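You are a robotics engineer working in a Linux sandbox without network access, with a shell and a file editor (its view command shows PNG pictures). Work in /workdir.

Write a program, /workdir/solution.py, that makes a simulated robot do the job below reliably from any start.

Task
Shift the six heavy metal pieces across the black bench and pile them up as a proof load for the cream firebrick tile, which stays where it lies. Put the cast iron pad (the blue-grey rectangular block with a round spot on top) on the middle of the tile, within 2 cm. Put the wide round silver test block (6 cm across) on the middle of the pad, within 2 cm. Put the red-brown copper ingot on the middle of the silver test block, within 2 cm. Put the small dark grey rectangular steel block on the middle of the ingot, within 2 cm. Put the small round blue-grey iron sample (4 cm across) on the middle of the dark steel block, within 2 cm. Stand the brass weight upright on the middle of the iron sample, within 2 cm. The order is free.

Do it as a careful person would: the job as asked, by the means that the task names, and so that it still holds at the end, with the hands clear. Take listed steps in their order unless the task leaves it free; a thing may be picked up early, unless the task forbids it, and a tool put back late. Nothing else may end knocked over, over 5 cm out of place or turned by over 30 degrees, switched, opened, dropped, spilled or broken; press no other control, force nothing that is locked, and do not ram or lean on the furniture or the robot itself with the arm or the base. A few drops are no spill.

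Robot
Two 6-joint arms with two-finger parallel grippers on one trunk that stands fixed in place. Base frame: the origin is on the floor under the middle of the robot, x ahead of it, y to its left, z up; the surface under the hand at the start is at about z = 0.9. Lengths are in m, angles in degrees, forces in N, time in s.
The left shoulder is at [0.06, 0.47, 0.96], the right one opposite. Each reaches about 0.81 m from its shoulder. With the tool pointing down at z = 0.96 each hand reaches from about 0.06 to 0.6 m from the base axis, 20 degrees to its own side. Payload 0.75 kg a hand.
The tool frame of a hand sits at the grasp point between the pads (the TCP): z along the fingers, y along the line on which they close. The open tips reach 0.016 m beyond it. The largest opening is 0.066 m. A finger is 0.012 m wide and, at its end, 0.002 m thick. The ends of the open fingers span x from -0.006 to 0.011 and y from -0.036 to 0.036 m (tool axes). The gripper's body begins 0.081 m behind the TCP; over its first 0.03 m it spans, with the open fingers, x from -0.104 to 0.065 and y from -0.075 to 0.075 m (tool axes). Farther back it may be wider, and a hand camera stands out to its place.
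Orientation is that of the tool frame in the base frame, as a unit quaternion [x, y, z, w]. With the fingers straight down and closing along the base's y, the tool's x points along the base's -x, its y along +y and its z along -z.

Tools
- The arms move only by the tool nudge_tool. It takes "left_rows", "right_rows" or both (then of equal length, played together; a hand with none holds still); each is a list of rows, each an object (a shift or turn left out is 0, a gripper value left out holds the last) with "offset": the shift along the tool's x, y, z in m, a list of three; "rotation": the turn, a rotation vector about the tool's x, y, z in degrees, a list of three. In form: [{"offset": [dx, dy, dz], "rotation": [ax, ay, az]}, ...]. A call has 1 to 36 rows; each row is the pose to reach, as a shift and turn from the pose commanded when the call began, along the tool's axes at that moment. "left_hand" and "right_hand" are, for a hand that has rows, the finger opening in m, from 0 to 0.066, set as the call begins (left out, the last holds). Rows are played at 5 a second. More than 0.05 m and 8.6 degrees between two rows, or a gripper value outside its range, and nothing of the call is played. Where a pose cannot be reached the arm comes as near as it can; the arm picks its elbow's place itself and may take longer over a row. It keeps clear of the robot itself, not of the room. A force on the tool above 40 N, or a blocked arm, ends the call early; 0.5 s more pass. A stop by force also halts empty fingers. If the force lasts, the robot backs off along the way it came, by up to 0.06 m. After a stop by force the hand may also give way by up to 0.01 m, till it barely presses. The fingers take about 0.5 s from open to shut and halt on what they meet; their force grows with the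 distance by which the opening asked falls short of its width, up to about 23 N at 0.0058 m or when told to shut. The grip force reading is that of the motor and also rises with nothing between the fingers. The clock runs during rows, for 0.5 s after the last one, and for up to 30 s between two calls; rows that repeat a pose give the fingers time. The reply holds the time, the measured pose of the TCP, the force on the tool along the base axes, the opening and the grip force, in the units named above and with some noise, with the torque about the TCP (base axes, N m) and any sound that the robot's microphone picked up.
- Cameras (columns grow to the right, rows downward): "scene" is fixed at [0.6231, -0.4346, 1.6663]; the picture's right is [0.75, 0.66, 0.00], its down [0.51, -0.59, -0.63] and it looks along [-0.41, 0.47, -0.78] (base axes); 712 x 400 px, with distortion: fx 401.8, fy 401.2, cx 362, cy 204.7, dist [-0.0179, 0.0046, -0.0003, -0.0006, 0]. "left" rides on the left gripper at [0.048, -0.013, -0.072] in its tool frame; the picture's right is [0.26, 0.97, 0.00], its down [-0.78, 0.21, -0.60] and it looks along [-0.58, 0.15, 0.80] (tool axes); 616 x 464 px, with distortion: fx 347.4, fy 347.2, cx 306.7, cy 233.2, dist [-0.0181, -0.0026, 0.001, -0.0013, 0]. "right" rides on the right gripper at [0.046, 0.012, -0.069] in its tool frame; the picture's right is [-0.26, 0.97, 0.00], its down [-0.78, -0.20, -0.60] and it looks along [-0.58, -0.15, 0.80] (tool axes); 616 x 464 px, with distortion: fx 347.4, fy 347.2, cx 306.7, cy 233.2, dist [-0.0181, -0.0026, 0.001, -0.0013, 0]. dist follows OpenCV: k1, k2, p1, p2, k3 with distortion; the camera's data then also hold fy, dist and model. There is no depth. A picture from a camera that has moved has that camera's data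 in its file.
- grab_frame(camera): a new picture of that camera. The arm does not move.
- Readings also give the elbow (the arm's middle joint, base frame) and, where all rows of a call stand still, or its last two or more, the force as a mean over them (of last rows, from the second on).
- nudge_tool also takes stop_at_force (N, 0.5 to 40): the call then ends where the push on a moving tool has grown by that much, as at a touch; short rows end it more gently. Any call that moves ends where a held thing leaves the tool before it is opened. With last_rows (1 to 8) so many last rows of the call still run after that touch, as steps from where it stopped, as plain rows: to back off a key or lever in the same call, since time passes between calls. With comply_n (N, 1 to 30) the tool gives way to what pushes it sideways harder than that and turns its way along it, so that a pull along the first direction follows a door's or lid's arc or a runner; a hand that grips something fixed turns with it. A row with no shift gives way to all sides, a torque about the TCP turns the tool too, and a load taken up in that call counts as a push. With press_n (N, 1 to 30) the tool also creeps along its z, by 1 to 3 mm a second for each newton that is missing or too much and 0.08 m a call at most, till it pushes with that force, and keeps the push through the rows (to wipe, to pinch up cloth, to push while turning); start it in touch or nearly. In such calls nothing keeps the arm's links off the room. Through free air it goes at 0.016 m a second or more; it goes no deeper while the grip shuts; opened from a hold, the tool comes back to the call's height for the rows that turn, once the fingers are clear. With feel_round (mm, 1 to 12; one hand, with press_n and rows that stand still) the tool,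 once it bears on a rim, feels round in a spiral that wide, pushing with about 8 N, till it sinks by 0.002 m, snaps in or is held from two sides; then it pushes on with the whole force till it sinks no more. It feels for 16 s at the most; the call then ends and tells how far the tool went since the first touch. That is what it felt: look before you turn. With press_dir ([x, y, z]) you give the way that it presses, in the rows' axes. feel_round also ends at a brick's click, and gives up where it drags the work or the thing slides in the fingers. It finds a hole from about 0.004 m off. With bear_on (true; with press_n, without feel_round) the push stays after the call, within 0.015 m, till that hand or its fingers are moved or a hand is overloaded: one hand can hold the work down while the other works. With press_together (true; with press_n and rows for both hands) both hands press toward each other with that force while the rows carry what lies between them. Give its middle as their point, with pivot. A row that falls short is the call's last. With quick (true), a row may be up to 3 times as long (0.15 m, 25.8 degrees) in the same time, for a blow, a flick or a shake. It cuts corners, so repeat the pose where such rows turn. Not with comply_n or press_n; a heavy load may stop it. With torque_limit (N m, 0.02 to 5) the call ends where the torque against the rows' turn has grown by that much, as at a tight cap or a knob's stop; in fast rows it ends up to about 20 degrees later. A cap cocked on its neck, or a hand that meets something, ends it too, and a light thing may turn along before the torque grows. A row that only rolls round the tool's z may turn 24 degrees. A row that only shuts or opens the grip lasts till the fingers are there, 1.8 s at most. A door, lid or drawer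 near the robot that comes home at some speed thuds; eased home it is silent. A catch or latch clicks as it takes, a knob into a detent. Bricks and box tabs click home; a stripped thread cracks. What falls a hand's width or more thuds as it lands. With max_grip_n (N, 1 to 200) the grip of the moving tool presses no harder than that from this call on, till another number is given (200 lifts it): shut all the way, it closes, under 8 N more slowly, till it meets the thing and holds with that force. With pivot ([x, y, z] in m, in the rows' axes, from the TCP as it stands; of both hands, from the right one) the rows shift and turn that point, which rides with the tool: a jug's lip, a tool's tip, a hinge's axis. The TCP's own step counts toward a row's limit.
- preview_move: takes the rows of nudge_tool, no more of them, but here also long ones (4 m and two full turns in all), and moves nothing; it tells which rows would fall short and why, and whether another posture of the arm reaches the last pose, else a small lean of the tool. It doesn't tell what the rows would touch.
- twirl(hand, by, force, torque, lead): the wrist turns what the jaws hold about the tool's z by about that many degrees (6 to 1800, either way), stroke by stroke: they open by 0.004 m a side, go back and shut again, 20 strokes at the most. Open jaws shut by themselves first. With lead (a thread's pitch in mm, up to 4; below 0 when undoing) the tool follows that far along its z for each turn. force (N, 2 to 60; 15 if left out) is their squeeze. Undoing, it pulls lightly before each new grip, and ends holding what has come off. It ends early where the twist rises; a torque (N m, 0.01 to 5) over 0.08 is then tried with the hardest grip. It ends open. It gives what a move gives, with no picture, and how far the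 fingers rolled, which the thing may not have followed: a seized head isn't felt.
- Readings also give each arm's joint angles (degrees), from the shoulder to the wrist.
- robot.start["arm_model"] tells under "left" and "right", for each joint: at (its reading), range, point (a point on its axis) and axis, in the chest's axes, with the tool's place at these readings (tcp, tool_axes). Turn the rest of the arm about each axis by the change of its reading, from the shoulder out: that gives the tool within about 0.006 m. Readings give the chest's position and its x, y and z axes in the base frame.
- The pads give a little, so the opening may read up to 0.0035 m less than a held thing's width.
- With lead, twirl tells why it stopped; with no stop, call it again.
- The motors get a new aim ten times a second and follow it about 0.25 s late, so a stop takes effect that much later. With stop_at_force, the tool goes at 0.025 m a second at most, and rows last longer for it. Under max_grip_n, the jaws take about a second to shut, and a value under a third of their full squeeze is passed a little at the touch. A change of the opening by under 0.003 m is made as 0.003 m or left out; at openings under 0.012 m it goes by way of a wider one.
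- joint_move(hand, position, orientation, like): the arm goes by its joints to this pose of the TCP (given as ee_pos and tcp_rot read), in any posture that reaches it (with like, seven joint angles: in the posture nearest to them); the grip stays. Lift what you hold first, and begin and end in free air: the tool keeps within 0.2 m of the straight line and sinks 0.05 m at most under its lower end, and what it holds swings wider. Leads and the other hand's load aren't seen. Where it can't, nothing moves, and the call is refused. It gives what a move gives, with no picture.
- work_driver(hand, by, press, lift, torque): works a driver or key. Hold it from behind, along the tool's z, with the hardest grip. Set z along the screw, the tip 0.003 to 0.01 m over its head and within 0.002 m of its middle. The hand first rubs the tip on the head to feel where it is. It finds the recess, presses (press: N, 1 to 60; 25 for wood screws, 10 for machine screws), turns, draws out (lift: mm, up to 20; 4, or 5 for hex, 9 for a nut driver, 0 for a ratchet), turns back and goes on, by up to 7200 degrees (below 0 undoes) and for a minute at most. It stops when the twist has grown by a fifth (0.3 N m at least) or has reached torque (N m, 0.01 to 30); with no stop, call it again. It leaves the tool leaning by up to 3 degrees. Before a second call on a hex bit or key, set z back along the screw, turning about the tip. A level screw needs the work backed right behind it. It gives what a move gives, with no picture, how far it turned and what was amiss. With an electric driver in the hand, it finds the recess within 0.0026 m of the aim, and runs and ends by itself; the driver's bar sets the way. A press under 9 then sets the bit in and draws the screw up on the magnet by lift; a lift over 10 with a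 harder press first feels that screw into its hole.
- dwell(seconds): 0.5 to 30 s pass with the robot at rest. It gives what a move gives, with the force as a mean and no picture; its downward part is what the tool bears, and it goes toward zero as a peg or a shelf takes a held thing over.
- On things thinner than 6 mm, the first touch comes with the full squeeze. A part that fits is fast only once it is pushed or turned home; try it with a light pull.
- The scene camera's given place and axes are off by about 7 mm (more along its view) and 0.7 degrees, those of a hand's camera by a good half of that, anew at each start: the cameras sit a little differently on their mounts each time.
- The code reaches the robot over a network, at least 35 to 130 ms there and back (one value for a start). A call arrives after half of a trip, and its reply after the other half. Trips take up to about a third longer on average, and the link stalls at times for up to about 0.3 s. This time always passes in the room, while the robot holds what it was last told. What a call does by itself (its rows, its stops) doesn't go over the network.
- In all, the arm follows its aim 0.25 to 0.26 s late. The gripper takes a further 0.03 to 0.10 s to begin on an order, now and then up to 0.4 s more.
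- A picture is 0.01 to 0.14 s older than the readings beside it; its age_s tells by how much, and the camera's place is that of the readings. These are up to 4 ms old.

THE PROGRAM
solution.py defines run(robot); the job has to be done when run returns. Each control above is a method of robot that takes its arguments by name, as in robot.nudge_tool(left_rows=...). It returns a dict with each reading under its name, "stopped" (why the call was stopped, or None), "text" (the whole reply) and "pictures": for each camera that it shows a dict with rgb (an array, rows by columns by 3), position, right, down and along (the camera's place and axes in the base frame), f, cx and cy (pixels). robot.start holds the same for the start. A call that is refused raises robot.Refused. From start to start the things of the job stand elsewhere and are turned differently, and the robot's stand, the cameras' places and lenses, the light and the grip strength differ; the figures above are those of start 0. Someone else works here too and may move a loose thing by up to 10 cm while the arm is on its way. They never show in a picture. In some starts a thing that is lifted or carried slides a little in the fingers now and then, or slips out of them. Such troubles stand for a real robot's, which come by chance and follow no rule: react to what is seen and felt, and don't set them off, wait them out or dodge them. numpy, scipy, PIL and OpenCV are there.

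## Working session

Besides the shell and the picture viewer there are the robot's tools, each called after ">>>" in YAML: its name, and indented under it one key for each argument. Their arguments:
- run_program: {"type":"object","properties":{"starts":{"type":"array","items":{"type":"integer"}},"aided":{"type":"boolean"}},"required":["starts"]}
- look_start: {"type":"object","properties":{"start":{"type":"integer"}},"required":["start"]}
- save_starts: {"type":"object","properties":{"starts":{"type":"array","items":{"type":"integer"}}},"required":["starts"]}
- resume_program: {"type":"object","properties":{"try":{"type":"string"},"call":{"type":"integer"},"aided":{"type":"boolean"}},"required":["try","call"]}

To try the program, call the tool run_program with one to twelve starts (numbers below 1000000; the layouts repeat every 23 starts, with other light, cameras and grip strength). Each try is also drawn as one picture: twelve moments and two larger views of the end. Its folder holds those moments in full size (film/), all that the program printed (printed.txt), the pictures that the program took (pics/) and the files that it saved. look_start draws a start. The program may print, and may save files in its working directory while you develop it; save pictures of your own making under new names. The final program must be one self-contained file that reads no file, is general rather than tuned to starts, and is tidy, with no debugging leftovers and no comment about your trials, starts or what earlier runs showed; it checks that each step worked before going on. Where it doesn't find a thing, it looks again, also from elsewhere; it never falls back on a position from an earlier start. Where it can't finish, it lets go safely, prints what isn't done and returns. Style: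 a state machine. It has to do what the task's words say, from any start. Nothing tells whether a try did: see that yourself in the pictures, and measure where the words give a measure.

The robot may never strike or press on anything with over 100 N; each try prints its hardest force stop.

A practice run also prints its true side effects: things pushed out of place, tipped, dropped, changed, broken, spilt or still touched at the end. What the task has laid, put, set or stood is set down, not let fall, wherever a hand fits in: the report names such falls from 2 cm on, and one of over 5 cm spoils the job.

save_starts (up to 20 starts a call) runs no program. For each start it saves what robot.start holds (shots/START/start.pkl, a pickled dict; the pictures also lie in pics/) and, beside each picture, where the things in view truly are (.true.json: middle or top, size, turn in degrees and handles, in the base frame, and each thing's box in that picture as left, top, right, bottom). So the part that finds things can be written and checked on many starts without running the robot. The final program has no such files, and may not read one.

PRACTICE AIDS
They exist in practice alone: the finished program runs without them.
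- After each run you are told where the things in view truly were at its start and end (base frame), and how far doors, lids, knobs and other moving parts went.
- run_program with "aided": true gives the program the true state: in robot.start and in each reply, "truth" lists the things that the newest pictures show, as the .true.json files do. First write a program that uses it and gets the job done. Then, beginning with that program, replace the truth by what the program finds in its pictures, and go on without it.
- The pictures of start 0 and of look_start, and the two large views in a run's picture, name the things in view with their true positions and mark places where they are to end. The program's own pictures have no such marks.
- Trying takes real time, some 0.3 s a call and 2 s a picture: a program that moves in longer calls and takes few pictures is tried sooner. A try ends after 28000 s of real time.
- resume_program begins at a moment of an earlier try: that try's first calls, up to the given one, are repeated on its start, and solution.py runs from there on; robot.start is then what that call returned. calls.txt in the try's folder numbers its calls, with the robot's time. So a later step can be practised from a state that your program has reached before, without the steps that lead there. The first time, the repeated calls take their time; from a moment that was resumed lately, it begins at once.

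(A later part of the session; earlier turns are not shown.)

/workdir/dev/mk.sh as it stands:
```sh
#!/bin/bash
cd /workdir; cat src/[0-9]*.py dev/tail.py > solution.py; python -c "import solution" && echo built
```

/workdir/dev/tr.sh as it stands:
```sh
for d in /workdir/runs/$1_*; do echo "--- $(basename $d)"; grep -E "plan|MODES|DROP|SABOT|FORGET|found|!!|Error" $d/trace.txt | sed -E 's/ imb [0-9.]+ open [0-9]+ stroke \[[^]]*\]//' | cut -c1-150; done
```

```bash
cd /workdir; cat src/5_motion.py
```

```text
# ------------------------------------------------------------------ moving

class Halted(Exception):
    """A move has not run to its end."""


@dataclass(frozen=True)
class Pace:
    """The longest shift and turn of one row, and whether the hand must keep its height."""
    step: float
    angle: float
    level: bool = False


BRISK, LOADED, GENTLE = Pace(0.036, 6 * DEG), Pace(0.018, 4 * DEG), Pace(0.009, 2.5 * DEG)
SLIDING = Pace(0.006, 2.5 * DEG, level=True)
LONGEST = Pace(0.048, 8.2 * DEG)
MOST_ROWS = 36
STRETCH_ROWS = 27


def eased(first, second, pace):
    """The shares of a leg at which its rows lie, in stretches that each begin and end softly."""
    count = (1.5 * gap_between(first, second) / [pace.step, pace.angle]).max()
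    stretches = int(count / STRETCH_ROWS) + 1
    shares = np.linspace(0, 1, int(np.ceil(max(count / stretches, 2))) + 1)[1:]
    return [(index + shares ** 2 * (3 - 2 * shares)) / stretches for index in range(stretches)]


class Hand:
    """One arm with its gripper and its camera.

    The soft joints trail their command by their friction and by their give
    under weight, so each command leads by that much. The lead changes in small
    steps, as a jump would jerk the hand. What is left over after a move in
    free air trims the lead for that joint's way of turning.
    """
    FRICTION = np.array([0.13, 0.44, 0.43, 0.1, 0.24, 0.16]) * DEG
    FRICTION_PER_TORQUE = np.array([0, 0.1, 0, 0.1, 0, 0]) * DEG
    GIVE_TO_ARM = np.array([0, 0.2, 0.11, 0.4, 0.25, 0]) * DEG
    GIVE_TO_LOAD = np.array([0, 0.28, 0.16, 0.7, 0.35, 0]) * DEG
    PLAY = 0.07 * DEG
    LEAD_STEP = 0.55 * DEG

    def __init__(self, robot, side, world):
        start = robot.start
        self.robot, self.side = robot, side
        self.arm = Arm(start["arm_model"][side], np.array(start["chest position"]))
        self.command = self.read_pose(start)
        self.note(start)
        mount = np.linalg.inv(self.command) @ View(start["pictures"][side], self.joints).reported
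        self.calibration = Calibration(world.kalman, self.arm, mount)
        self.play = np.zeros(6)
        self.trim = np.zeros((2, 6))
        self.caution = 0.0
        self.parked = False

    @property
    def tool(self):
        """Where the tool truly is."""
        return self.calibration.tool(self.joints)

    def read_pose(self, reply):
        rotation = Rotation.from_quat(reply[f"{self.side}_tcp_rot"]).as_matrix()
        return pose(reply[f"{self.side}_ee_pos"], rotation)

    def note(self, reply):
        self.joints = self.arm.solve(self.read_pose(reply))
        self.opening = reply[f"{self.side}_grip_width"]
        self.angles = list(reply[f"{self.side}_joint angles"])

    def lead(self, joints):
        own, load = self.arm.torques(joints, self.calibration.load)
        friction = self.FRICTION + self.FRICTION_PER_TORQUE * np.abs(own + load)
        trim = (self.trim[0] * (1 - self.play) + self.trim[1] * (1 + self.play)) / 2
        return self.play * friction + trim - self.GIVE_TO_ARM * own - self.GIVE_TO_LOAD * load

    def send(self, commands, opening=None):
        """Play these commanded poses, in as many rows and calls as that takes."""
        commands = np.concatenate([line(first, second, LONGEST.step, LONGEST.angle)
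                                   for first, second in zip([self.command, *commands], commands)])
        for index in range(0, len(commands), MOST_ROWS):
            self.nudge(commands[index:index + MOST_ROWS], opening)

    def nudge(self, commands, opening):
        steps = np.linalg.inv(self.command) @ commands
        turns = Rotation.from_matrix(steps[:, :3, :3]).as_rotvec(degrees=True)
        options = {f"{self.side}_rows": [{"offset": step[:3, 3].tolist(), "rotation": angles.tolist()}
                                         for step, angles in zip(steps, turns)]}
        if opening is not None:
            options[f"{self.side}_hand"] = float(opening)
        self.parked = False
        try:
            reply = self.robot.nudge_tool(**options)
        except self.robot.Refused as refusal:
            raise Halted(str(refusal)) from refusal
        self.command = commands[-1]
        self.note(reply)
        if reply["stopped"] or any("out of reach" in key for key in reply):
            self.command, self.play = self.read_pose(reply), np.zeros(6)
            if "force" in (reply["stopped"] or ""):
                self.caution = min(self.caution + 3 * DEG, 12 * DEG)
            raise Halted(reply["stopped"] or "the pose is out of reach")

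    def follow(self, postures, idle, opening, free):
        """Take the joints through these readings. Idle joints are relieved of their lead."""
        before = previous = self.joints
        lead = self.arm.solve(self.command) - before
        commands = []
        for index, wanted in enumerate(postures):
            self.play = np.clip(self.play + (wanted - previous) / self.PLAY, -1, 1)
            self.play[idle] = 0
            needed, previous = self.lead(wanted), wanted
            at_rest = index in (0, len(postures) - 1)
            for _ in range(1 + at_rest * int(np.abs(needed - lead).max() / self.LEAD_STEP)):
                lead = lead + np.clip(needed - lead, -self.LEAD_STEP, self.LEAD_STEP)
                commands.append(self.arm.tool(wanted + lead))
        self.send(commands + commands[-1:], opening)
        if free:
            driven = (np.abs(self.play) == 1) & (np.abs(previous - before) > self.PLAY)
            way = (self.play > 0).astype(int), np.arange(6)
            self.trim[way] = np.clip(self.trim[way] + 0.6 * (previous - self.joints) * driven, -DEG, DEG)

    def straight(self, first, second, pace):
        """The stages (postures, idle joints) of a straight leg."""
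        twist = twist_between(first, second)
        for shares in eased(first, second, pace):
            yield [self.calibration.readings(twisted(first, share * twist)) for share in shares], []

    def in_turns(self, first, second, pace):
        """The stages of a short leg on which shoulder and elbow take turns,
        the one that lifts the hand first. Between the turns the wrist keeps
        the hand's slant, or else its height."""
        first, second = self.calibration.readings(first), self.calibration.readings(second)
        early, late = (1, 2) if second[1] > first[1] else (2, 1)
        middle = (first + second) / 2
        middle[early], middle[late] = second[early], first[late]
        middle[4] += np.abs(second - first)[1:3].sum() / 2 * np.cos(middle[3])
        if pace.level:
            tools = self.arm.tool(np.array([first, middle, second]))
            rate = self.arm.jacobian(middle, tools[1, :3, 3])[2, 4]
            middle[4] += (tools[::2, 2, 3].mean() - tools[1, 2, 3]) * rate / (rate ** 2 + 0.04 ** 2)
        for start, end, idle in ((first, middle, late), (middle, second, early)):
            for shares in eased(self.arm.tool(start), self.arm.tool(end), pace):
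                yield start + np.outer(shares, end - start), [idle]

    def strains(self, postures):
        """With the arm stretched out, the friction of shoulder and elbow together
        reads as a force that stops the arm. Tells for each step whether it would."""
        pitch, bend = np.diff(postures[:, 1:3], axis=0).T
        return (pitch * bend > 0) & (postures[:-1, 2] < np.where(bend > 0, 54, 47) * DEG + self.caution)

    def stages(self, first, second, pace):
        tools = np.r_[[first], line(first, second, 0.002, 0.5 * DEG)]
        postures = self.arm.solve(tools) - self.calibration.error(self.joints)
        start = 0
        for strained, steps in groupby(self.strains(postures)):
            end = start + len(list(steps))
            if strained:
                turns = int(abs(postures[end, 2] - postures[start, 2]) / DEG / (2.2 if pace.level else 3.5)) + 1
                corners = tools[np.unique(np.linspace(start, end, turns + 1).round().astype(int))]
                for one, other in zip(corners, corners[1:]):
                    yield from self.in_turns(one, other, pace)
            else:
                yield from self.straight(tools[start], tools[end], pace)
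            start = end

    def move(self, path, pace, opening=None, free=True):
        """Go through the poses of a path in straight legs."""
        for first, second in zip([self.tool, *path], path):
            for postures, idle in self.stages(first, second, pace):
                self.follow(postures, idle, opening, free)

    def miss(self, target):
        """The shift from the fingers' grip point to where the target has it."""
        return (carried(target, GRIP_POINT[None]) - carried(self.tool, GRIP_POINT[None]))[0]

    def settle(self, target, tolerance):
        """Correct the tool's place in free air; tells whether it is within the tolerance."""
        for _ in range(4):
            if np.linalg.norm(self.miss(target)) < tolerance:
                return True
            self.move([target], GENTLE)
        return np.linalg.norm(self.miss(target)) < tolerance

    def lower_to_touch(self, reach):
        """Sink in short steps till the tool stays behind; tells whether it did."""
        command, height = self.command, self.tool[2, 3]
        for depth in np.arange(0.0025, reach, 0.0025):
            self.send([shifted(command, -depth * Z)] * 2)
            if self.tool[2, 3] > height - depth + 0.0024:
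                return True
        return False

    def set_opening(self, opening):
        self.send([self.command] * 4, opening)

    def jump(self, command):
        """Go by the joints. Rows count from the commanded pose, which no reading
        shows; after this it is known."""
        try:
            reply = self.robot.joint_move(hand=self.side, position=command[:3, 3].tolist(), like=self.angles,
                                          orientation=Rotation.from_matrix(command[:3, :3]).as_quat().tolist())
        except self.robot.Refused:
            return
        self.command = command
        self.note(reply)

    def anchor(self):
        """Make the commanded pose known, staying in place."""
        self.jump(self.arm.tool(self.joints + self.lead(self.joints)))

    def photograph(self):
        view = View(self.robot.grab_frame(camera=self.side)["pictures"][self.side], self.joints)
        self.calibration.aim(view)
        view.cover_fingers(self.tool, self.opening)
        return view
```

```bash
cd /workdir; bash dev/mk.sh; cat dev/sab.py >> solution.py
```

```text
built
```

>>> run_program:
  starts: [40,41,42]

```text
start 40: the program ran to its end; ended at 456 s after 224 calls; force stops 0; side effects: kept block tipped; kept block was dropped, not set down; picture: runs/026_start40/film.png
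truly, at the start (base frame, m): cast iron pad middle [0.381, -0.231, 0.91], turned -90.0 degrees; firebrick tile middle [0.352, -0.083, 0.916], turned -40.0 degrees; hardness test block middle [0.335, 0.032, 0.907], turned -106.0 degrees; copper ingot sample middle [0.522, -0.327, 0.911], turned -90.0 degrees; steel block middle [0.357, 0.116, 0.912], turned 125.0 degrees; spark sample middle [0.359, 0.192, 0.909], turned 139.0 degrees; brass weight middle [0.543, -0.151, 0.929], turned 88.0 degrees; microscope lamp knob middle [0.379, 0.11, 0.94], turned to 0.0 degrees (shut 0.0, open 120.0); metallurgical microscope photo button middle [0.385, 0.048, 0.946], slid to -0.0 (shut 0.0, open 0.004); metallurgical microscope power switch middle [0.385, 0.0, 0.941], turned to -0.0 degrees (shut 0.0, open 24.0); specimen mount middle [0.32, 0.266, 0.91], turned -110.0 degrees; focus knob middle [0.46, -0.04, 0.948], turned to 0.0 degrees (shut 0.0, open 270.0); specimen dryer heat switch middle [0.455, 0.37, 0.943], turned to -0.0 degrees (shut 0.0, open 24.0); objective turret middle [0.617, 0.058, 1.017], turned to 0.0 degrees (shut 0.0, open 120.0); dishes drawer middle [0.515, 0.02, 0.764], slid to 0.0 (shut 0.0, open 0.44)
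truly, at the end (base frame, m): cast iron pad middle [0.355, -0.079, 0.942], turned -83.0 degrees; firebrick tile middle [0.354, -0.081, 0.916], turned -39.0 degrees; hardness test block middle [0.353, -0.081, 0.959], turned -84.0 degrees; copper ingot sample middle [0.356, -0.081, 0.978], turned -105.0 degrees; steel block middle [0.336, 0.082, 0.918], turned 38.0 degrees; spark sample middle [0.359, 0.192, 0.909], turned 139.0 degrees; brass weight middle [0.543, -0.151, 0.929], turned 88.0 degrees; ultrasonic bath power switch middle [0.444, 0.547, 0.945], turned to -0.0 degrees (shut 0.0, open 24.0); ultrasonic bath start button middle [0.444, 0.588, 0.952], slid to -0.0 (shut 0.0, open 0.004); bath timer knob middle [0.438, 0.645, 0.943], turned to 0.0 degrees (shut 0.0, open 120.0); specimen mount middle [0.32, 0.266, 0.91], turned -110.0 degrees
truly, parts that move: microscope lamp knob turns from 0 (shut) to 120 (open) degrees: 0 at the start, 0 to 0 on the way, 0 at the end; metallurgical microscope photo button slides from 0 (shut) to 4 (open) mm: -0 at the start, -0 to -0 on the way, -0 at the end; metallurgical microscope power switch turns from 0 (shut) to 24 (open) degrees: -0 at the start, -0 to -0 on the way, -0 at the end; focus knob turns from 0 (shut) to 270 (open) degrees: 0 at the start, 0 to 0 on the way, 0 at the end; specimen dryer heat switch turns from 0 (shut) to 24 (open) degrees: -0 at the start, -0 to -0 on the way, -0 at the end; objective turret turns from 0 (shut) to 120 (open) degrees: 0 at the start, 0 to 0 on the way, 0 at the end; dishes drawer slides from 0 (shut) to 440 (open) mm: 0 at the start, 0 to 0 on the way, 0 at the end; specimen dryer power switch turns from 0 (shut) to 24 (open) degrees: -0 at the start, -0 to -0 on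 the way, -0 at the end
A move has ended early: dev drop
The cast iron pad has slipped out.
A move has ended early: dev drop
The silver test block has slipped out.
A move has ended early: dev drop
The copper ingot has slipped out.
A move has ended early: dev drop
The steel block has slipped out.
There is no way to move the steel block.
There is no way to move the steel block.
There is no way to move the steel block.
There is no way to move the steel block.
Not on the pile: steel block, iron sample, brass weight.

start 41: the program ran to its end; ended at 1447 s after 875 calls; force stops 0; side effects: none; picture: runs/026_start41/film.png
truly, at the start (base frame, m): cast iron pad middle [0.357, -0.264, 0.91], turned -90.0 degrees; firebrick tile middle [0.315, -0.136, 0.916], turned -176.0 degrees; hardness test block middle [0.312, -0.042, 0.907], turned -175.0 degrees; copper ingot sample middle [0.413, -0.289, 0.911], turned -90.0 degrees; steel block middle [0.315, 0.055, 0.912], turned -90.0 degrees; spark sample middle [0.296, 0.139, 0.909], turned -171.0 degrees; brass weight middle [0.414, -0.118, 0.929], turned 162.0 degrees; metallurgical microscope photo button middle [0.385, 0.098, 0.946], slid to -0.0 (shut 0.0, open 0.004); metallurgical microscope power switch middle [0.385, 0.05, 0.941], turned to -0.0 degrees (shut 0.0, open 24.0); microscope lamp knob middle [0.379, 0.16, 0.94], turned to 0.0 degrees (shut 0.0, open 120.0); specimen mount middle [0.32, 0.205, 0.91], turned -110.0 degrees; focus knob middle [0.46, 0.01, 0.948], turned to 0.0 degrees (shut 0.0, open 270.0); objective turret middle [0.617, 0.108, 1.017], turned to 0.0 degrees (shut 0.0, open 120.0); dishes drawer middle [0.515, 0.07, 0.764], slid to 0.0 (shut 0.0, open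 0.44)
truly, at the end (base frame, m): cast iron pad middle [0.316, -0.121, 0.942], turned -3.0 degrees; firebrick tile middle [0.314, -0.124, 0.916], turned 177.0 degrees; hardness test block middle [0.514, -0.081, 0.907], turned -56.0 degrees; copper ingot sample middle [0.413, -0.289, 0.911], turned -90.0 degrees; steel block middle [0.315, 0.055, 0.912], turned -90.0 degrees; spark sample middle [0.296, 0.139, 0.909], turned -171.0 degrees; brass weight middle [0.414, -0.118, 0.929], turned 162.0 degrees; ultrasonic bath power switch middle [0.444, 0.597, 0.945], turned to -0.0 degrees (shut 0.0, open 24.0); specimen dryer heat switch middle [0.455, 0.42, 0.943], turned to -0.0 degrees (shut 0.0, open 24.0); dryer fan middle [0.55, 0.43, 0.982], turned to 0.0 degrees (shut 0.0, open 360.0); specimen mount middle [0.32, 0.205, 0.91], turned -110.0 degrees; microscope lamp knob middle [0.379, 0.16, 0.94], turned to 0.0 degrees (shut 0.0, open 120.0)
truly, parts that move: metallurgical microscope photo button slides from 0 (shut) to 4 (open) mm: -0 at the start, -0 to -0 on the way, -0 at the end; metallurgical microscope power switch turns from 0 (shut) to 24 (open) degrees: -0 at the start, -0 to -0 on the way, -0 at the end; microscope lamp knob turns from 0 (shut) to 120 (open) degrees: 0 at the start, 0 to 0 on the way, 0 at the end; focus knob turns from 0 (shut) to 270 (open) degrees: 0 at the start, 0 to 0 on the way, 0 at the end; objective turret turns from 0 (shut) to 120 (open) degrees: 0 at the start, 0 to 0 on the way, 0 at the end; dishes drawer slides from 0 (shut) to 440 (open) mm: 0 at the start, 0 to 0 on the way, 0 at the end; specimen dryer heat switch turns from 0 (shut) to 24 (open) degrees: -0 at the start, -0 to -0 on the way, -0 at the end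; dryer fan turns from 0 (shut) to 360 (open) degrees: 0 at the start, 0 to 0 on the way, 0 at the end
A move has ended early: dev drop
The cast iron pad has slipped out.
There is no way to move the cast iron pad.
There is no way to move the cast iron pad.
A move has ended early: dev drop
The silver test block has slipped out.
A move has ended early: stopped in row 12 (right hand): the held thing left the tool; the commanded pose is now the measured one
The silver test block has slipped out.
A move has ended early: stopped in row 12 (right hand): the held thing left the tool; the commanded pose is now the measured one
The silver test block has slipped out.
A move has ended early: stopped in row 12 (right hand): the held thing left the tool; the commanded pose is now the measured one
The silver test block has slipped out.
A move has ended early: stopped in row 12 (right hand): the held thing left the tool; the commanded pose is now the measured one
The silver test block has slipped out.
A move has ended early: stopped in row 12 (right hand): the held thing left the tool; the commanded pose is now the measured one
The silver test block has slipped out.
A move has ended early: stopped in row 9 (right hand): the held thing left the tool; the commanded pose is now the measured one
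The silver test block has slipped out.
The job takes too many tries.
Not on the pile: silver test block, copper ingot, steel block, iron sample, brass weight.

start 42: the program ran to its end; ended at 1060 s after 816 calls; force stops 0; side effects: none; picture: runs/026_start42/film.png
truly, at the start (base frame, m): cast iron pad middle [0.378, -0.248, 0.91], turned -90.0 degrees; firebrick tile middle [0.311, -0.086, 0.916], turned -93.0 degrees; hardness test block middle [0.315, 0.029, 0.907], turned -90.0 degrees; copper ingot sample middle [0.477, -0.205, 0.911], turned -90.0 degrees; steel block middle [0.339, 0.104, 0.912], turned -68.0 degrees; spark sample middle [0.339, 0.179, 0.909], turned -75.0 degrees; brass weight middle [0.469, -0.12, 0.929], turned 151.0 degrees; microscope lamp knob middle [0.379, 0.11, 0.94], turned to 0.0 degrees (shut 0.0, open 120.0); metallurgical microscope photo button middle [0.385, 0.048, 0.946], slid to -0.0 (shut 0.0, open 0.004); metallurgical microscope power switch middle [0.385, 0.0, 0.941], turned to -0.0 degrees (shut 0.0, open 24.0); specimen mount middle [0.32, 0.259, 0.91], turned -110.0 degrees; focus knob middle [0.46, -0.04, 0.948], turned to 0.0 degrees (shut 0.0, open 270.0); objective turret middle [0.617, 0.058, 1.017], turned to 0.0 degrees (shut 0.0, open 120.0); specimen dryer heat switch middle [0.455, 0.37, 0.943], turned to -0.0 degrees (shut 0.0, open 24.0); specimen dryer power switch middle [0.455, 0.42, 0.943], turned to -0.0 degrees (shut 0.0, open 24.0); dishes drawer middle [0.515, 0.02, 0.764], slid to 0.0 (shut 0.0, open 0.44)
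truly, at the end (base frame, m): cast iron pad middle [0.361, -0.222, 0.91], turned 15.0 degrees; firebrick tile middle [0.311, -0.086, 0.916], turned -93.0 degrees; hardness test block middle [0.315, 0.029, 0.907], turned -90.0 degrees; copper ingot sample middle [0.477, -0.205, 0.911], turned -90.0 degrees; steel block middle [0.339, 0.104, 0.912], turned -68.0 degrees; spark sample middle [0.339, 0.179, 0.909], turned -75.0 degrees; brass weight middle [0.469, -0.12, 0.929], turned 151.0 degrees; ultrasonic bath power switch middle [0.444, 0.547, 0.945], turned to -0.0 degrees (shut 0.0, open 24.0); specimen dryer power switch middle [0.455, 0.42, 0.943], turned to -0.0 degrees (shut 0.0, open 24.0); bath timer knob middle [0.438, 0.645, 0.943], turned to 0.0 degrees (shut 0.0, open 120.0); specimen dryer heat switch middle [0.455, 0.37, 0.943], turned to -0.0 degrees (shut 0.0, open 24.0); specimen mount middle [0.32, 0.259, 0.91], turned -110.0 degrees; dryer fan middle [0.55, 0.38, 0.982], turned to 0.0 degrees (shut 0.0, open 360.0)
truly, parts that move: microscope lamp knob turns from 0 (shut) to 120 (open) degrees: 0 at the start, 0 to 0 on the way, 0 at the end; metallurgical microscope photo button slides from 0 (shut) to 4 (open) mm: -0 at the start, -0 to -0 on the way, -0 at the end; metallurgical microscope power switch turns from 0 (shut) to 24 (open) degrees: -0 at the start, -0 to -0 on the way, -0 at the end; focus knob turns from 0 (shut) to 270 (open) degrees: 0 at the start, 0 to 0 on the way, 0 at the end; objective turret turns from 0 (shut) to 120 (open) degrees: 0 at the start, 0 to 0 on the way, 0 at the end; specimen dryer heat switch turns from 0 (shut) to 24 (open) degrees: -0 at the start, -0 to -0 on the way, -0 at the end; specimen dryer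 power switch turns from 0 (shut) to 24 (open) degrees: -0 at the start, -0 to -0 on the way, -0 at the end; dishes drawer slides from 0 (shut) to 440 (open) mm: 0 at the start, 0 to 0 on the way, 0 at the end
A move has ended early: dev drop
The cast iron pad has slipped out.
solution.py:2441: RuntimeWarning: invalid value encountered in arccos
  D('  plan', t.piece.kind.name, t.hand.side, 'cost %.1f' % t.cost, 'yaw %.0f tilt %.0f' % (np.arctan2(-T[0, 1], T[1, 1]) / DEG, np.arcsin(-t.pick.grip[2, 0]) / DEG), 'imb %.1f open %.0f' % (imbalance(t.piece.kind, t.pick.grip), 1000 * t.pick.opening), 'stroke', 1000 * t.pick.stroke, 'to', t.goal.support.kind.name if t.goal.support else 1000 * t.goal.base[:2, 3], '' if upright(t.start) and upright(t.end) else 'TIPPED %s -> %s lean %.0f %.0f.' % (t.start[:3, 2].round(2), t.end[:3, 2].round(2), np.arccos(-T[2, 2]) / DEG, np.arccos(-(t.end @ t.pick.grip)[2, 2]) / DEG))
The job takes too many tries.
Not on the pile: cast iron pad, silver test block, copper ingot, steel block, iron sample, brass weight.
```

```bash
cd /workdir; bash dev/tr.sh 026 | awk '/^---/{n=0} {n++; if(n<42) print}'
```

```text
--- 026_start40
  MODES lean drop drop drop lean none
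  plan cast iron pad right cost 0.9 yaw -89 tilt -10 to firebrick tile 
  DROP lean cast iron pad [ 348.  -143.7  953.1]
!! A move has ended early: dev drop
  found cast iron pad True [ 341.3 -168.4  900. ] [-0. -0. 10.]
  plan cast iron pad right cost 2.3 yaw 116 tilt 30 to [ 325.7 -184. ] 
  plan cast iron pad right cost 1.0 yaw -64 tilt -10 to firebrick tile 
  plan silver test block left cost 9.6 yaw -15 tilt 50 to cast iron pad 
  DROP drop silver test block [316.4  13.9 967.9]
!! A move has ended early: dev drop
  found silver test block True [321.   20.5 900. ] [ 0. -0. 10.]
  plan silver test block left cost 8.1 yaw -34 tilt 50 to cast iron pad 
  plan copper ingot right cost 0.8 yaw -90 tilt -10 to silver test block 
  DROP drop copper ingot [ 424.5 -180.5  974.4]
!! A move has ended early: dev drop
  found copper ingot True [ 424.9 -181.6  900. ] [ 0.  0. 10.]
  plan copper ingot right cost 0.3 yaw -93 tilt -10 to silver test block 
  plan steel block right cost 5.1 yaw 36 tilt 50 to [323.1  86.9] 
  plan steel block right cost 2.8 yaw 36 tilt 40 to copper ingot 
  DROP drop steel block [294.9  51.4 983.6]
!! A move has ended early: dev drop
  found steel block True [326.9  95.  900. ] [ 6.2 -7.8 -0. ]
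!! There is no way to move the steel block.
  found steel block True [326.7  94.8 900. ] [ 6.2 -7.8 -0. ]
!! There is no way to move the steel block.
  found steel block True [326.6  94.7 900. ] [ 6.2 -7.8 -0. ]
!! There is no way to move the steel block.
  found steel block True [326.5  94.6 900. ] [ 6.2 -7.8 -0. ]
!! There is no way to move the steel block.
--- 026_start41
  MODES drop lean lean drop invert drop
  plan cast iron pad right cost 0.0 yaw 89 tilt -10 to [ 351.5 -237.4] 
  plan cast iron pad right cost 4.3 yaw -90 tilt 20 to firebrick tile 
  DROP drop cast iron pad [ 331.6 -184.6  960.9]
!! A move has ended early: dev drop
  found cast iron pad True [ 299.4 -187.   900. ] [-0.  0. 10.]
!! There is no way to move the cast iron pad.
  found cast iron pad True [ 299.8 -187.   900. ] [-0.  0. 10.]
!! There is no way to move the cast iron pad.
  found cast iron pad True [ 300.  -186.9  900. ] [-0.  0. 10.]
  plan cast iron pad right cost 6.6 yaw -3 tilt -0 to [ 386.7 -210.9] 
  plan cast iron pad right cost 5.1 yaw 177 tilt 10 to firebrick tile 
  plan silver test block right cost 2.1 yaw 90 tilt 10 to cast iron pad 
  DROP lean silver test block [ 345.5 -173.1  954.4]
!! A move has ended early: dev drop
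  found silver test block True [ 360.6 -241.6  900. ] [8. 6. 0.]
  plan silver test block right cost 4.7 yaw -143 tilt -50 to [512.2 -84.8] TIPPED [0.8 0.6 0. ] -> [ 0.  0. -1.] lean 42 50.
  plan silver test block right cost 3.1 yaw 59 tilt -30 to [512.3 -84.9] TIPPED [ 0.  0. -1.] -> [ 0.  0. -1.] lean 30 30.
!! A move has ended early: stopped in row 12 (right hand): the held thing left the tool; the commanded pose is now the measured one
  found silver test block True [512.6 -81.3 900. ] [  0.   0. -10.]
  plan silver test block right cost 3.3 yaw 60 tilt -30 to [512.3 -85. ] TIPPED [ 0.  0. -1.] -> [ 0.  0. -1.] lean 30 30.
  plan silver test block right cost 3.1 yaw 60 tilt -30 to [512.3 -85.1] TIPPED [-0. -0. -1.] -> [ 0.  0. -1.] lean 30 30.
!! A move has ended early: stopped in row 12 (right hand): the held thing left the tool; the commanded pose is now the measured one
  found silver test block True [516.6 -84.2 900. ] [  0.   0. -10.]
  plan silver test block right cost 3.1 yaw 45 tilt -30 to [512.3 -85.1] TIPPED [ 0.  0. -1.] -> [-0.  0. -1.] lean 30 30.
  plan silver test block right cost 3.1 yaw 60 tilt -30 to [512.3 -85.2] TIPPED [ 0.  0. -1.] -> [-0.  0. -1.] lean 30 30.
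  plan silver test block right cost 3.1 yaw 60 tilt -30 to [512.3 -85.2] TIPPED [ 0. -0. -1.] -> [-0.  0. -1.] lean 30 30.
  plan silver test block right cost 3.1 yaw 60 tilt -30 to [512.4 -85.2] TIPPED [-0. -0. -1.] -> [-0.  0. -1.] lean 30 30.
  plan silver test block right cost 3.1 yaw 60 tilt -30 to [512.3 -85.2] TIPPED [ 0. -0. -1.] -> [-0.  0. -1.] lean 30 30.
  plan silver test block right cost 3.1 yaw 60 tilt -30 to [512.4 -85.2] TIPPED [-0. -0. -1.] -> [-0.  0. -1.] lean 30 30.
  plan silver test block right cost 3.1 yaw 60 tilt -30 to [512.3 -85.2] TIPPED [ 0.  0. -1.] -> [-0.  0. -1.] lean 30 30.
  plan silver test block right cost 3.1 yaw 60 tilt -30 to [512.3 -85.2] TIPPED [-0. -0. -1.] -> [-0.  0. -1.] lean 30 30.
!! A move has ended early: stopped in row 12 (right hand): the held thing left the tool; the commanded pose is now the measured one
  found silver test block True [517.6 -84.3 900. ] [ -0.  -0. -10.]
  plan silver test block right cost 2.9 yaw 45 tilt -30 to [512.3 -85.1] TIPPED [-0. -0. -1.] -> [-0.  0. -1.] lean 30 30.
  plan silver test block right cost 3.1 yaw 60 tilt -30 to [512.3 -85.2] TIPPED [-0. -0. -1.] -> [-0.  0. -1.] lean 30 30.
  plan silver test block right cost 3.1 yaw 60 tilt -30 to [512.3 -85.2] TIPPED [-0. -0. -1.] -> [-0.  0. -1.] lean 30 30.
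  plan silver test block right cost 3.1 yaw 60 tilt -30 to [512.3 -85.2] TIPPED [-0. -0. -1.] -> [-0.  0. -1.] lean 30 30.
!! A move has ended early: stopped in row 12 (right hand): the held thing left the tool; the commanded pose is now the measured one
  found silver test block True [512.1 -82.6 900. ] [ -0.  -0. -10.]
--- 026_start42
  MODES drop drop drop drop invert drop
  plan cast iron pad right cost 0.1 yaw -90 tilt -0 to firebrick tile 
  DROP drop cast iron pad [ 340.9 -157.3  956.5]
!! A move has ended early: dev drop
  found cast iron pad True [ 349.3 -206.5  900. ] [-6.4  7.7  0. ]
  plan cast iron pad right cost 2.7 yaw -50 tilt -50 to [ 363.2 -223.7] TIPPED [-0.6  0.8  0. ] -> [-0.  0. -1.] lean 40 50.
  plan cast iron pad right cost 0.0 yaw 15 tilt 0 to [ 363.1 -213.6] TIPPED [ 0.  0. -1.] -> [-0.  0. -1.] lean nan 0.
  plan cast iron pad right cost 0.0 yaw 15 tilt 0 to [ 363.2 -213.2] TIPPED [-0. -0. -1.] -> [-0.  0. -1.] lean nan 0.
  plan cast iron pad right cost 0.0 yaw 15 tilt 0 to [ 363.3 -223. ] TIPPED [ 0.  0. -1.] -> [-0.  0. -1.] lean 0 0.
  plan cast iron pad right cost 0.0 yaw 15 tilt 0 to [ 363.4 -222.9] TIPPED [ 0.  0. -1.] -> [-0.  0. -1.] lean 0 0.
  plan cast iron pad right cost 0.0 yaw 15 tilt 0 to [ 363.5 -212.8] TIPPED [-0. -0. -1.] -> [-0.  0. -1.] lean 0 0.
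  plan cast iron pad right cost 0.0 yaw 15 tilt 0 to [ 363.5 -212.7] TIPPED [ 0.  0. -1.] -> [-0.  0. -1.] lean nan 0.
  plan cast iron pad right cost 0.0 yaw 15 tilt 0 to [ 363.5 -212.7] TIPPED [ 0.  0. -1.] -> [-0.  0. -1.] lean nan 0.
  plan cast iron pad right cost 0.0 yaw 15 tilt 0 to [ 363.6 -212.6] TIPPED [ 0.  0. -1.] -> [-0.  0. -1.] lean nan 0.
  plan cast iron pad right cost 0.0 yaw 15 tilt 0 to [ 363.6 -212.6] TIPPED [ 0.  0. -1.] -> [-0.  0. -1.] lean nan 0.
  plan cast iron pad right cost 0.0 yaw 15 tilt 0 to [ 363.6 -222.6] TIPPED [ 0.  0. -1.] -> [-0.  0. -1.] lean nan 0.
  plan cast iron pad right cost 0.0 yaw 15 tilt 0 to [ 363.6 -212.5] TIPPED [ 0.  0. -1.] -> [-0.  0. -1.] lean nan 0.
  plan cast iron pad right cost 0.0 yaw 15 tilt 0 to [ 363.6 -222.5] TIPPED [ 0.  0. -1.] -> [-0.  0. -1.] lean nan 0.
  plan cast iron pad right cost 0.0 yaw 15 tilt 0 to [ 363.7 -222.5] TIPPED [-0.  0. -1.] -> [-0.  0. -1.] lean nan 0.
  plan cast iron pad right cost 0.0 yaw 15 tilt 0 to [ 363.7 -222.5] TIPPED [-0.  0. -1.] -> [-0.  0. -1.] lean nan 0.
  plan cast iron pad right cost 0.0 yaw 15 tilt 0 to [ 363.7 -222.5] TIPPED [ 0.  0. -1.] -> [-0.  0. -1.] lean nan 0.
  plan cast iron pad right cost 0.0 yaw 15 tilt 0 to [ 363.7 -212.5] TIPPED [ 0.  0. -1.] -> [-0.  0. -1.] lean nan 0.
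  plan cast iron pad right cost 0.0 yaw 15 tilt 0 to [ 363.7 -212.5] TIPPED [-0.  0. -1.] -> [-0.  0. -1.] lean nan 0.
  plan cast iron pad right cost 0.0 yaw 15 tilt 0 to [ 363.7 -222.5] TIPPED [ 0.  0. -1.] -> [-0.  0. -1.] lean nan 0.
  plan cast iron pad right cost 0.0 yaw 15 tilt 0 to [ 363.8 -212.5] TIPPED [ 0. -0. -1.] -> [-0.  0. -1.] lean nan 0.
  plan cast iron pad right cost 0.0 yaw 16 tilt 0 to [ 363.8 -222.5] TIPPED [ 0. -0. -1.] -> [-0.  0. -1.] lean nan 0.
  plan cast iron pad right cost 0.0 yaw 15 tilt 0 to [ 363.8 -222.5] TIPPED [ 0.  0. -1.] -> [-0.  0. -1.] lean nan 0.
  plan cast iron pad right cost 0.0 yaw 15 tilt 0 to [ 363.8 -222.5] TIPPED [ 0.  0. -1.] -> [-0.  0. -1.] lean nan 0.
  plan cast iron pad right cost 0.0 yaw 15 tilt 0 to [ 363.8 -212.5] TIPPED [ 0.  0. -1.] -> [-0.  0. -1.] lean nan 0.
  plan cast iron pad right cost 0.0 yaw 15 tilt 0 to [ 363.8 -222.6] TIPPED [-0.  0. -1.] -> [-0.  0. -1.] lean nan 0.
  plan cast iron pad right cost 0.0 yaw 15 tilt 0 to [ 363.8 -222.6] TIPPED [ 0.  0. -1.] -> [-0.  0. -1.] lean nan 0.
  plan cast iron pad right cost 0.0 yaw 15 tilt 0 to [ 363.8 -222.6] TIPPED [ 0. -0. -1.] -> [-0.  0. -1.] lean nan 0.
  plan cast iron pad right cost 0.0 yaw 15 tilt 0 to [ 363.8 -222.6] TIPPED [-0.  0. -1.] -> [-0.  0. -1.] lean nan 0.
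  plan cast iron pad right cost 0.0 yaw 15 tilt 0 to [ 363.8 -212.5] TIPPED [ 0.  0. -1.] -> [-0.  0. -1.] lean nan 0.
  plan cast iron pad right cost 0.0 yaw 15 tilt 0 to [ 363.8 -212.5] TIPPED [-0. -0. -1.] -> [-0.  0. -1.] lean 0 0.
  plan cast iron pad right cost 0.0 yaw 15 tilt 0 to [ 363.8 -222.5] TIPPED [-0. -0. -1.] -> [-0.  0. -1.] lean 0 0.
  plan cast iron pad right cost 0.0 yaw 15 tilt 0 to [ 363.8 -222.5] TIPPED [-0.  0. -1.] -> [-0.  0. -1.] lean 0 0.
  plan cast iron pad right cost 0.0 yaw 15 tilt 0 to [ 363.8 -222.5] TIPPED [-0. -0. -1.] -> [-0.  0. -1.] lean 0 0.
  plan cast iron pad right cost 0.0 yaw 15 tilt 0 to [ 363.8 -212.5] TIPPED [-0. -0. -1.] -> [-0.  0. -1.] lean 0 0.
  plan cast iron pad right cost 0.0 yaw 15 tilt 0 to [ 363.8 -222.5] TIPPED [-0.  0. -1.] -> [-0.  0. -1.] lean 0 0.
```

```bash
cd /workdir; grep -n "left the tool" runs/026_start41/trace.txt | head -3; n=$(grep -n "left the tool" runs/026_start41/trace.txt | head -1 | cut -d: -f1); sed -n "$((n-52)),$((n+6))p" runs/026_start41/trace.txt | cut -c1-190; cat dev/slips.py; cat dev/pics.py
```

```text
190:!! A move has ended early: stopped in row 12 (right hand): the held thing left the tool; the commanded pose is now the measured one
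240:!! A move has ended early: stopped in row 12 (right hand): the held thing left the tool; the commanded pose is now the measured one
471:!! A move has ended early: stopped in row 12 (right hand): the held thing left the tool; the commanded pose is now the measured one
  move r 1 to [ 342.6 -215.  1025.2] miss [-3.8 -2.7  2.6] ang 0.3
  look#144 firt:S1.0 casp:S2.4 silb:M steb:S2.0 iros:S2.0 braw:S1.4 spem:S2.1 
  move r 1 to [ 304.5 -180.8 1025.2] miss [1.7 1.  4.6] ang 0.5
  look#146 firt:S0.9 casp:S1.2 silb:M copi:S0.7 braw:S0.9 
  move r 1 to [ 385.5 -187.  1025.2] miss [ 0.3 -0.4 -0.2] ang 0.5
  look#149 firt:S0.6 casp:S0.6 silb:M braw:S0.8 
  move r 2 to [ 328.  -180.3 1030.2] miss [0.8 0.7 0.6] ang 0.2
  look#153 silb:S 
  found silver test block True [ 360.6 -241.6  900. ] [8. 6. 0.]
== choose #154 t=327
  plan silver test block right cost 4.7 yaw -143 tilt -50 imb 0.0 open 66 stroke [ 0.  0. 30.] to [512.2 -84.8] TIPPED [0.8 0.6 0. ] -> [ 0.  0. -1.] lean 42 50.
== approach #154 t=327
  move r 2 to [ 310.  -261.2  985.9] miss [-0.3 -0.   0.7] ang 0.3
  look#158 firt:S1.2 silb:S1.3 copi:S1.5 
  move r 1 to [ 327.6 -255.   965.2] miss [1.9 1.1 2.1] ang 0.5
  look#160 silb:S0.1 copi:S0.1 
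  move r 1 to [ 327.7 -255.   965.2] miss [-1.4 -0.  -0.4] ang 0.3
  move r 1 to [ 354.2 -245.3  934.1] miss [-0.2 -0.4 -0.4] ang 0.2
  look#163 silb:S0.3 copi:S0.5 
== grip #164 t=355
  opening 0.0 -> 59.2 moved [0.8 0.4 0.2]
== lift #165 t=356
  move r 1 to [ 355.4 -244.   965.1] miss [-0.2 -0.3  1. ] ang 0.4
  look#166 firt:S0.6 silb:S grip [-0.4  0.  -0.1 -0.   0.2  0. ]
== carry #167 t=359
  move r 3 to [512.2 -89.8 951.2] miss [ 0.9 -0.6  0.8] ang 0.4
== set_down #171 t=377
  look#171 silb:M grip [0. 0. 0. 0. 0. 0.]
  move r 1 to [512.2 -89.8 933.2] miss [-1.8 -2.  -1.4] ang 0.4
  move r 1 to [512.2 -89.8 933.2] miss [-0.9  1.4 -0.4] ang 0.4
  move r 1 to [512.2 -89.8 933.2] miss [-0.9  0.8 -1.5] ang 0.2
  move r 1 to [512.2 -89.8 933.2] miss [ 0.3 -0.1 -1.8] ang 0.3
  move r 1 to [512.2 -89.8 933.2] miss [ 0.4 -0.1  0.3] ang 0.4
  look#177 silb:S grip [-0.  -0.1  0.2  0.3 -0.1 -0.6]
  move r 1 to [512.2 -89.9 925.4] miss [-0.3  0.  -1.4] ang 0.3
  lowered [ 0.8  0.9 -3.5] steps 3 True
== release #182 t=390
  opening 66.0 -> 66.0 moved [-0.4 -0.3 -0.9]
  move r 1 to [ 512.9 -143.1  966.9] miss [ 1.4  0.3 -0.3] ang 0.4
  look#184 silb:S1.6 
== choose #185 t=395
  plan silver test block right cost 3.1 yaw 59 tilt -30 imb 0.0 open 66 stroke [ 0.  0. 30.] to [512.3 -84.9] TIPPED [ 0.  0. -1.] -> [ 0.  0. -1.] lean 30 30.
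== approach #185 t=395
  move r 1 to [ 494.  -115.3  983.5] miss [ 0.  -1.  -1.9] ang 0.4
  look#186 silb:S0.4 
  move r 1 to [507.  -93.1 938.9] miss [0.6 0.8 0.7] ang 0.3
  look#188 silb:S0.5 
  move r 1 to [511.6 -85.3 922.9] miss [ 0.1  0.2 -0.4] ang 0.2
  look#190 silb:S0.1 
== grip #191 t=405
  opening 0.0 -> 59.2 moved [0.7 1.4 0.1]
== lift #192 t=407
!! A move has ended early: stopped in row 12 (right hand): the held thing left the tool; the commanded pose is now the measured one
== recover #193 t=410
== choose #194 t=411
== search #194 t=411
  move r 2 to [ 469.9  -95.  1022.5] miss [0.2 0.4 4.3] ang 0.6
  look#197 firt:S0.4 silb:S3.8 braw:S0.5 
  found silver test block True [512.6 -81.3 900. ] [  0.   0. -10.]
import sys,glob,pickle,re
for d in sys.argv[1:]:
  for f in sorted(glob.glob(f'/workdir/runs/{d}*/log.pkl')):
    L=pickle.load(open(f,'rb'));T=open(f.replace('log.pkl','trace.txt')).read().split('\n')
    for i,(n,k,o) in enumerate(L):
        if isinstance(o,dict) and o.get('stopped') and 'left the tool' in o['stopped']:
            s='right' if 'right_rows' in k else 'left'
            plan=[l for j,l in enumerate(T) if l.startswith('  plan') and int(re.search(r'#(\d+)',T[j+1]).group(1))<=i][-1]
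            g=[j for j in range(i) if L[j][1].get(s+'_hand')==0.0][-1]
            print(f.split('/')[-2],i,plan[:70]);print('   grip',g,L[g][2]['time_s'],L[g][2][s+'_ee_pos'],L[g][2][s+'_grip_width'],L[g][2][s+'_grasp_force'],'rows',len(k[s+'_rows']))
            print('   slip',o['time_s'],o[s+'_ee_pos'],o[s+'_grip_width'],o[s+'_grasp_force'],o['stopped'][:30],[x for x in o if 'sound' in x or 'heard' in x], o['text'][-160:].replace('\n',' | '))
import sys,pickle,cv2,numpy as np,glob
d=glob.glob('/workdir/runs/'+sys.argv[1])[0];L=pickle.load(open(d+'/log.pkl','rb'));a=list(map(int,sys.argv[2:]))
idx=[i for i in (range(a[0],-a[1]+1) if len(a)==2 and a[1]<0 else a) if L[i][0]=='grab_frame']
ims=[];sc=1 if len(idx)<=4 else .62
for i in idx:
    c=L[i][1]['camera'];im=cv2.resize(np.array(L[i][2]['pictures'][c]['rgb'])[...,::-1],None,fx=sc,fy=sc,interpolation=cv2.INTER_AREA);cv2.putText(im,'%d %s'%(i,c[0]),(4,18),0,.6,(0,255,255),2);ims.append(im)
n=2 if len(idx)<=4 else 3 if len(idx)<=6 else 4
while len(ims)%n: ims.append(0*ims[0])
cv2.imwrite('/workdir/dev/m1.png',np.vstack([np.hstack(ims[i:i+n]) for i in range(0,len(ims),n)]))
```

```bash
cd /workdir; export OMP_NUM_THREADS=1; python dev/slips.py 0 2>/dev/null | cut -c1-130 | grep -v "^   grip" | paste - - | cut -c1-200
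```

```text
(no output)
```

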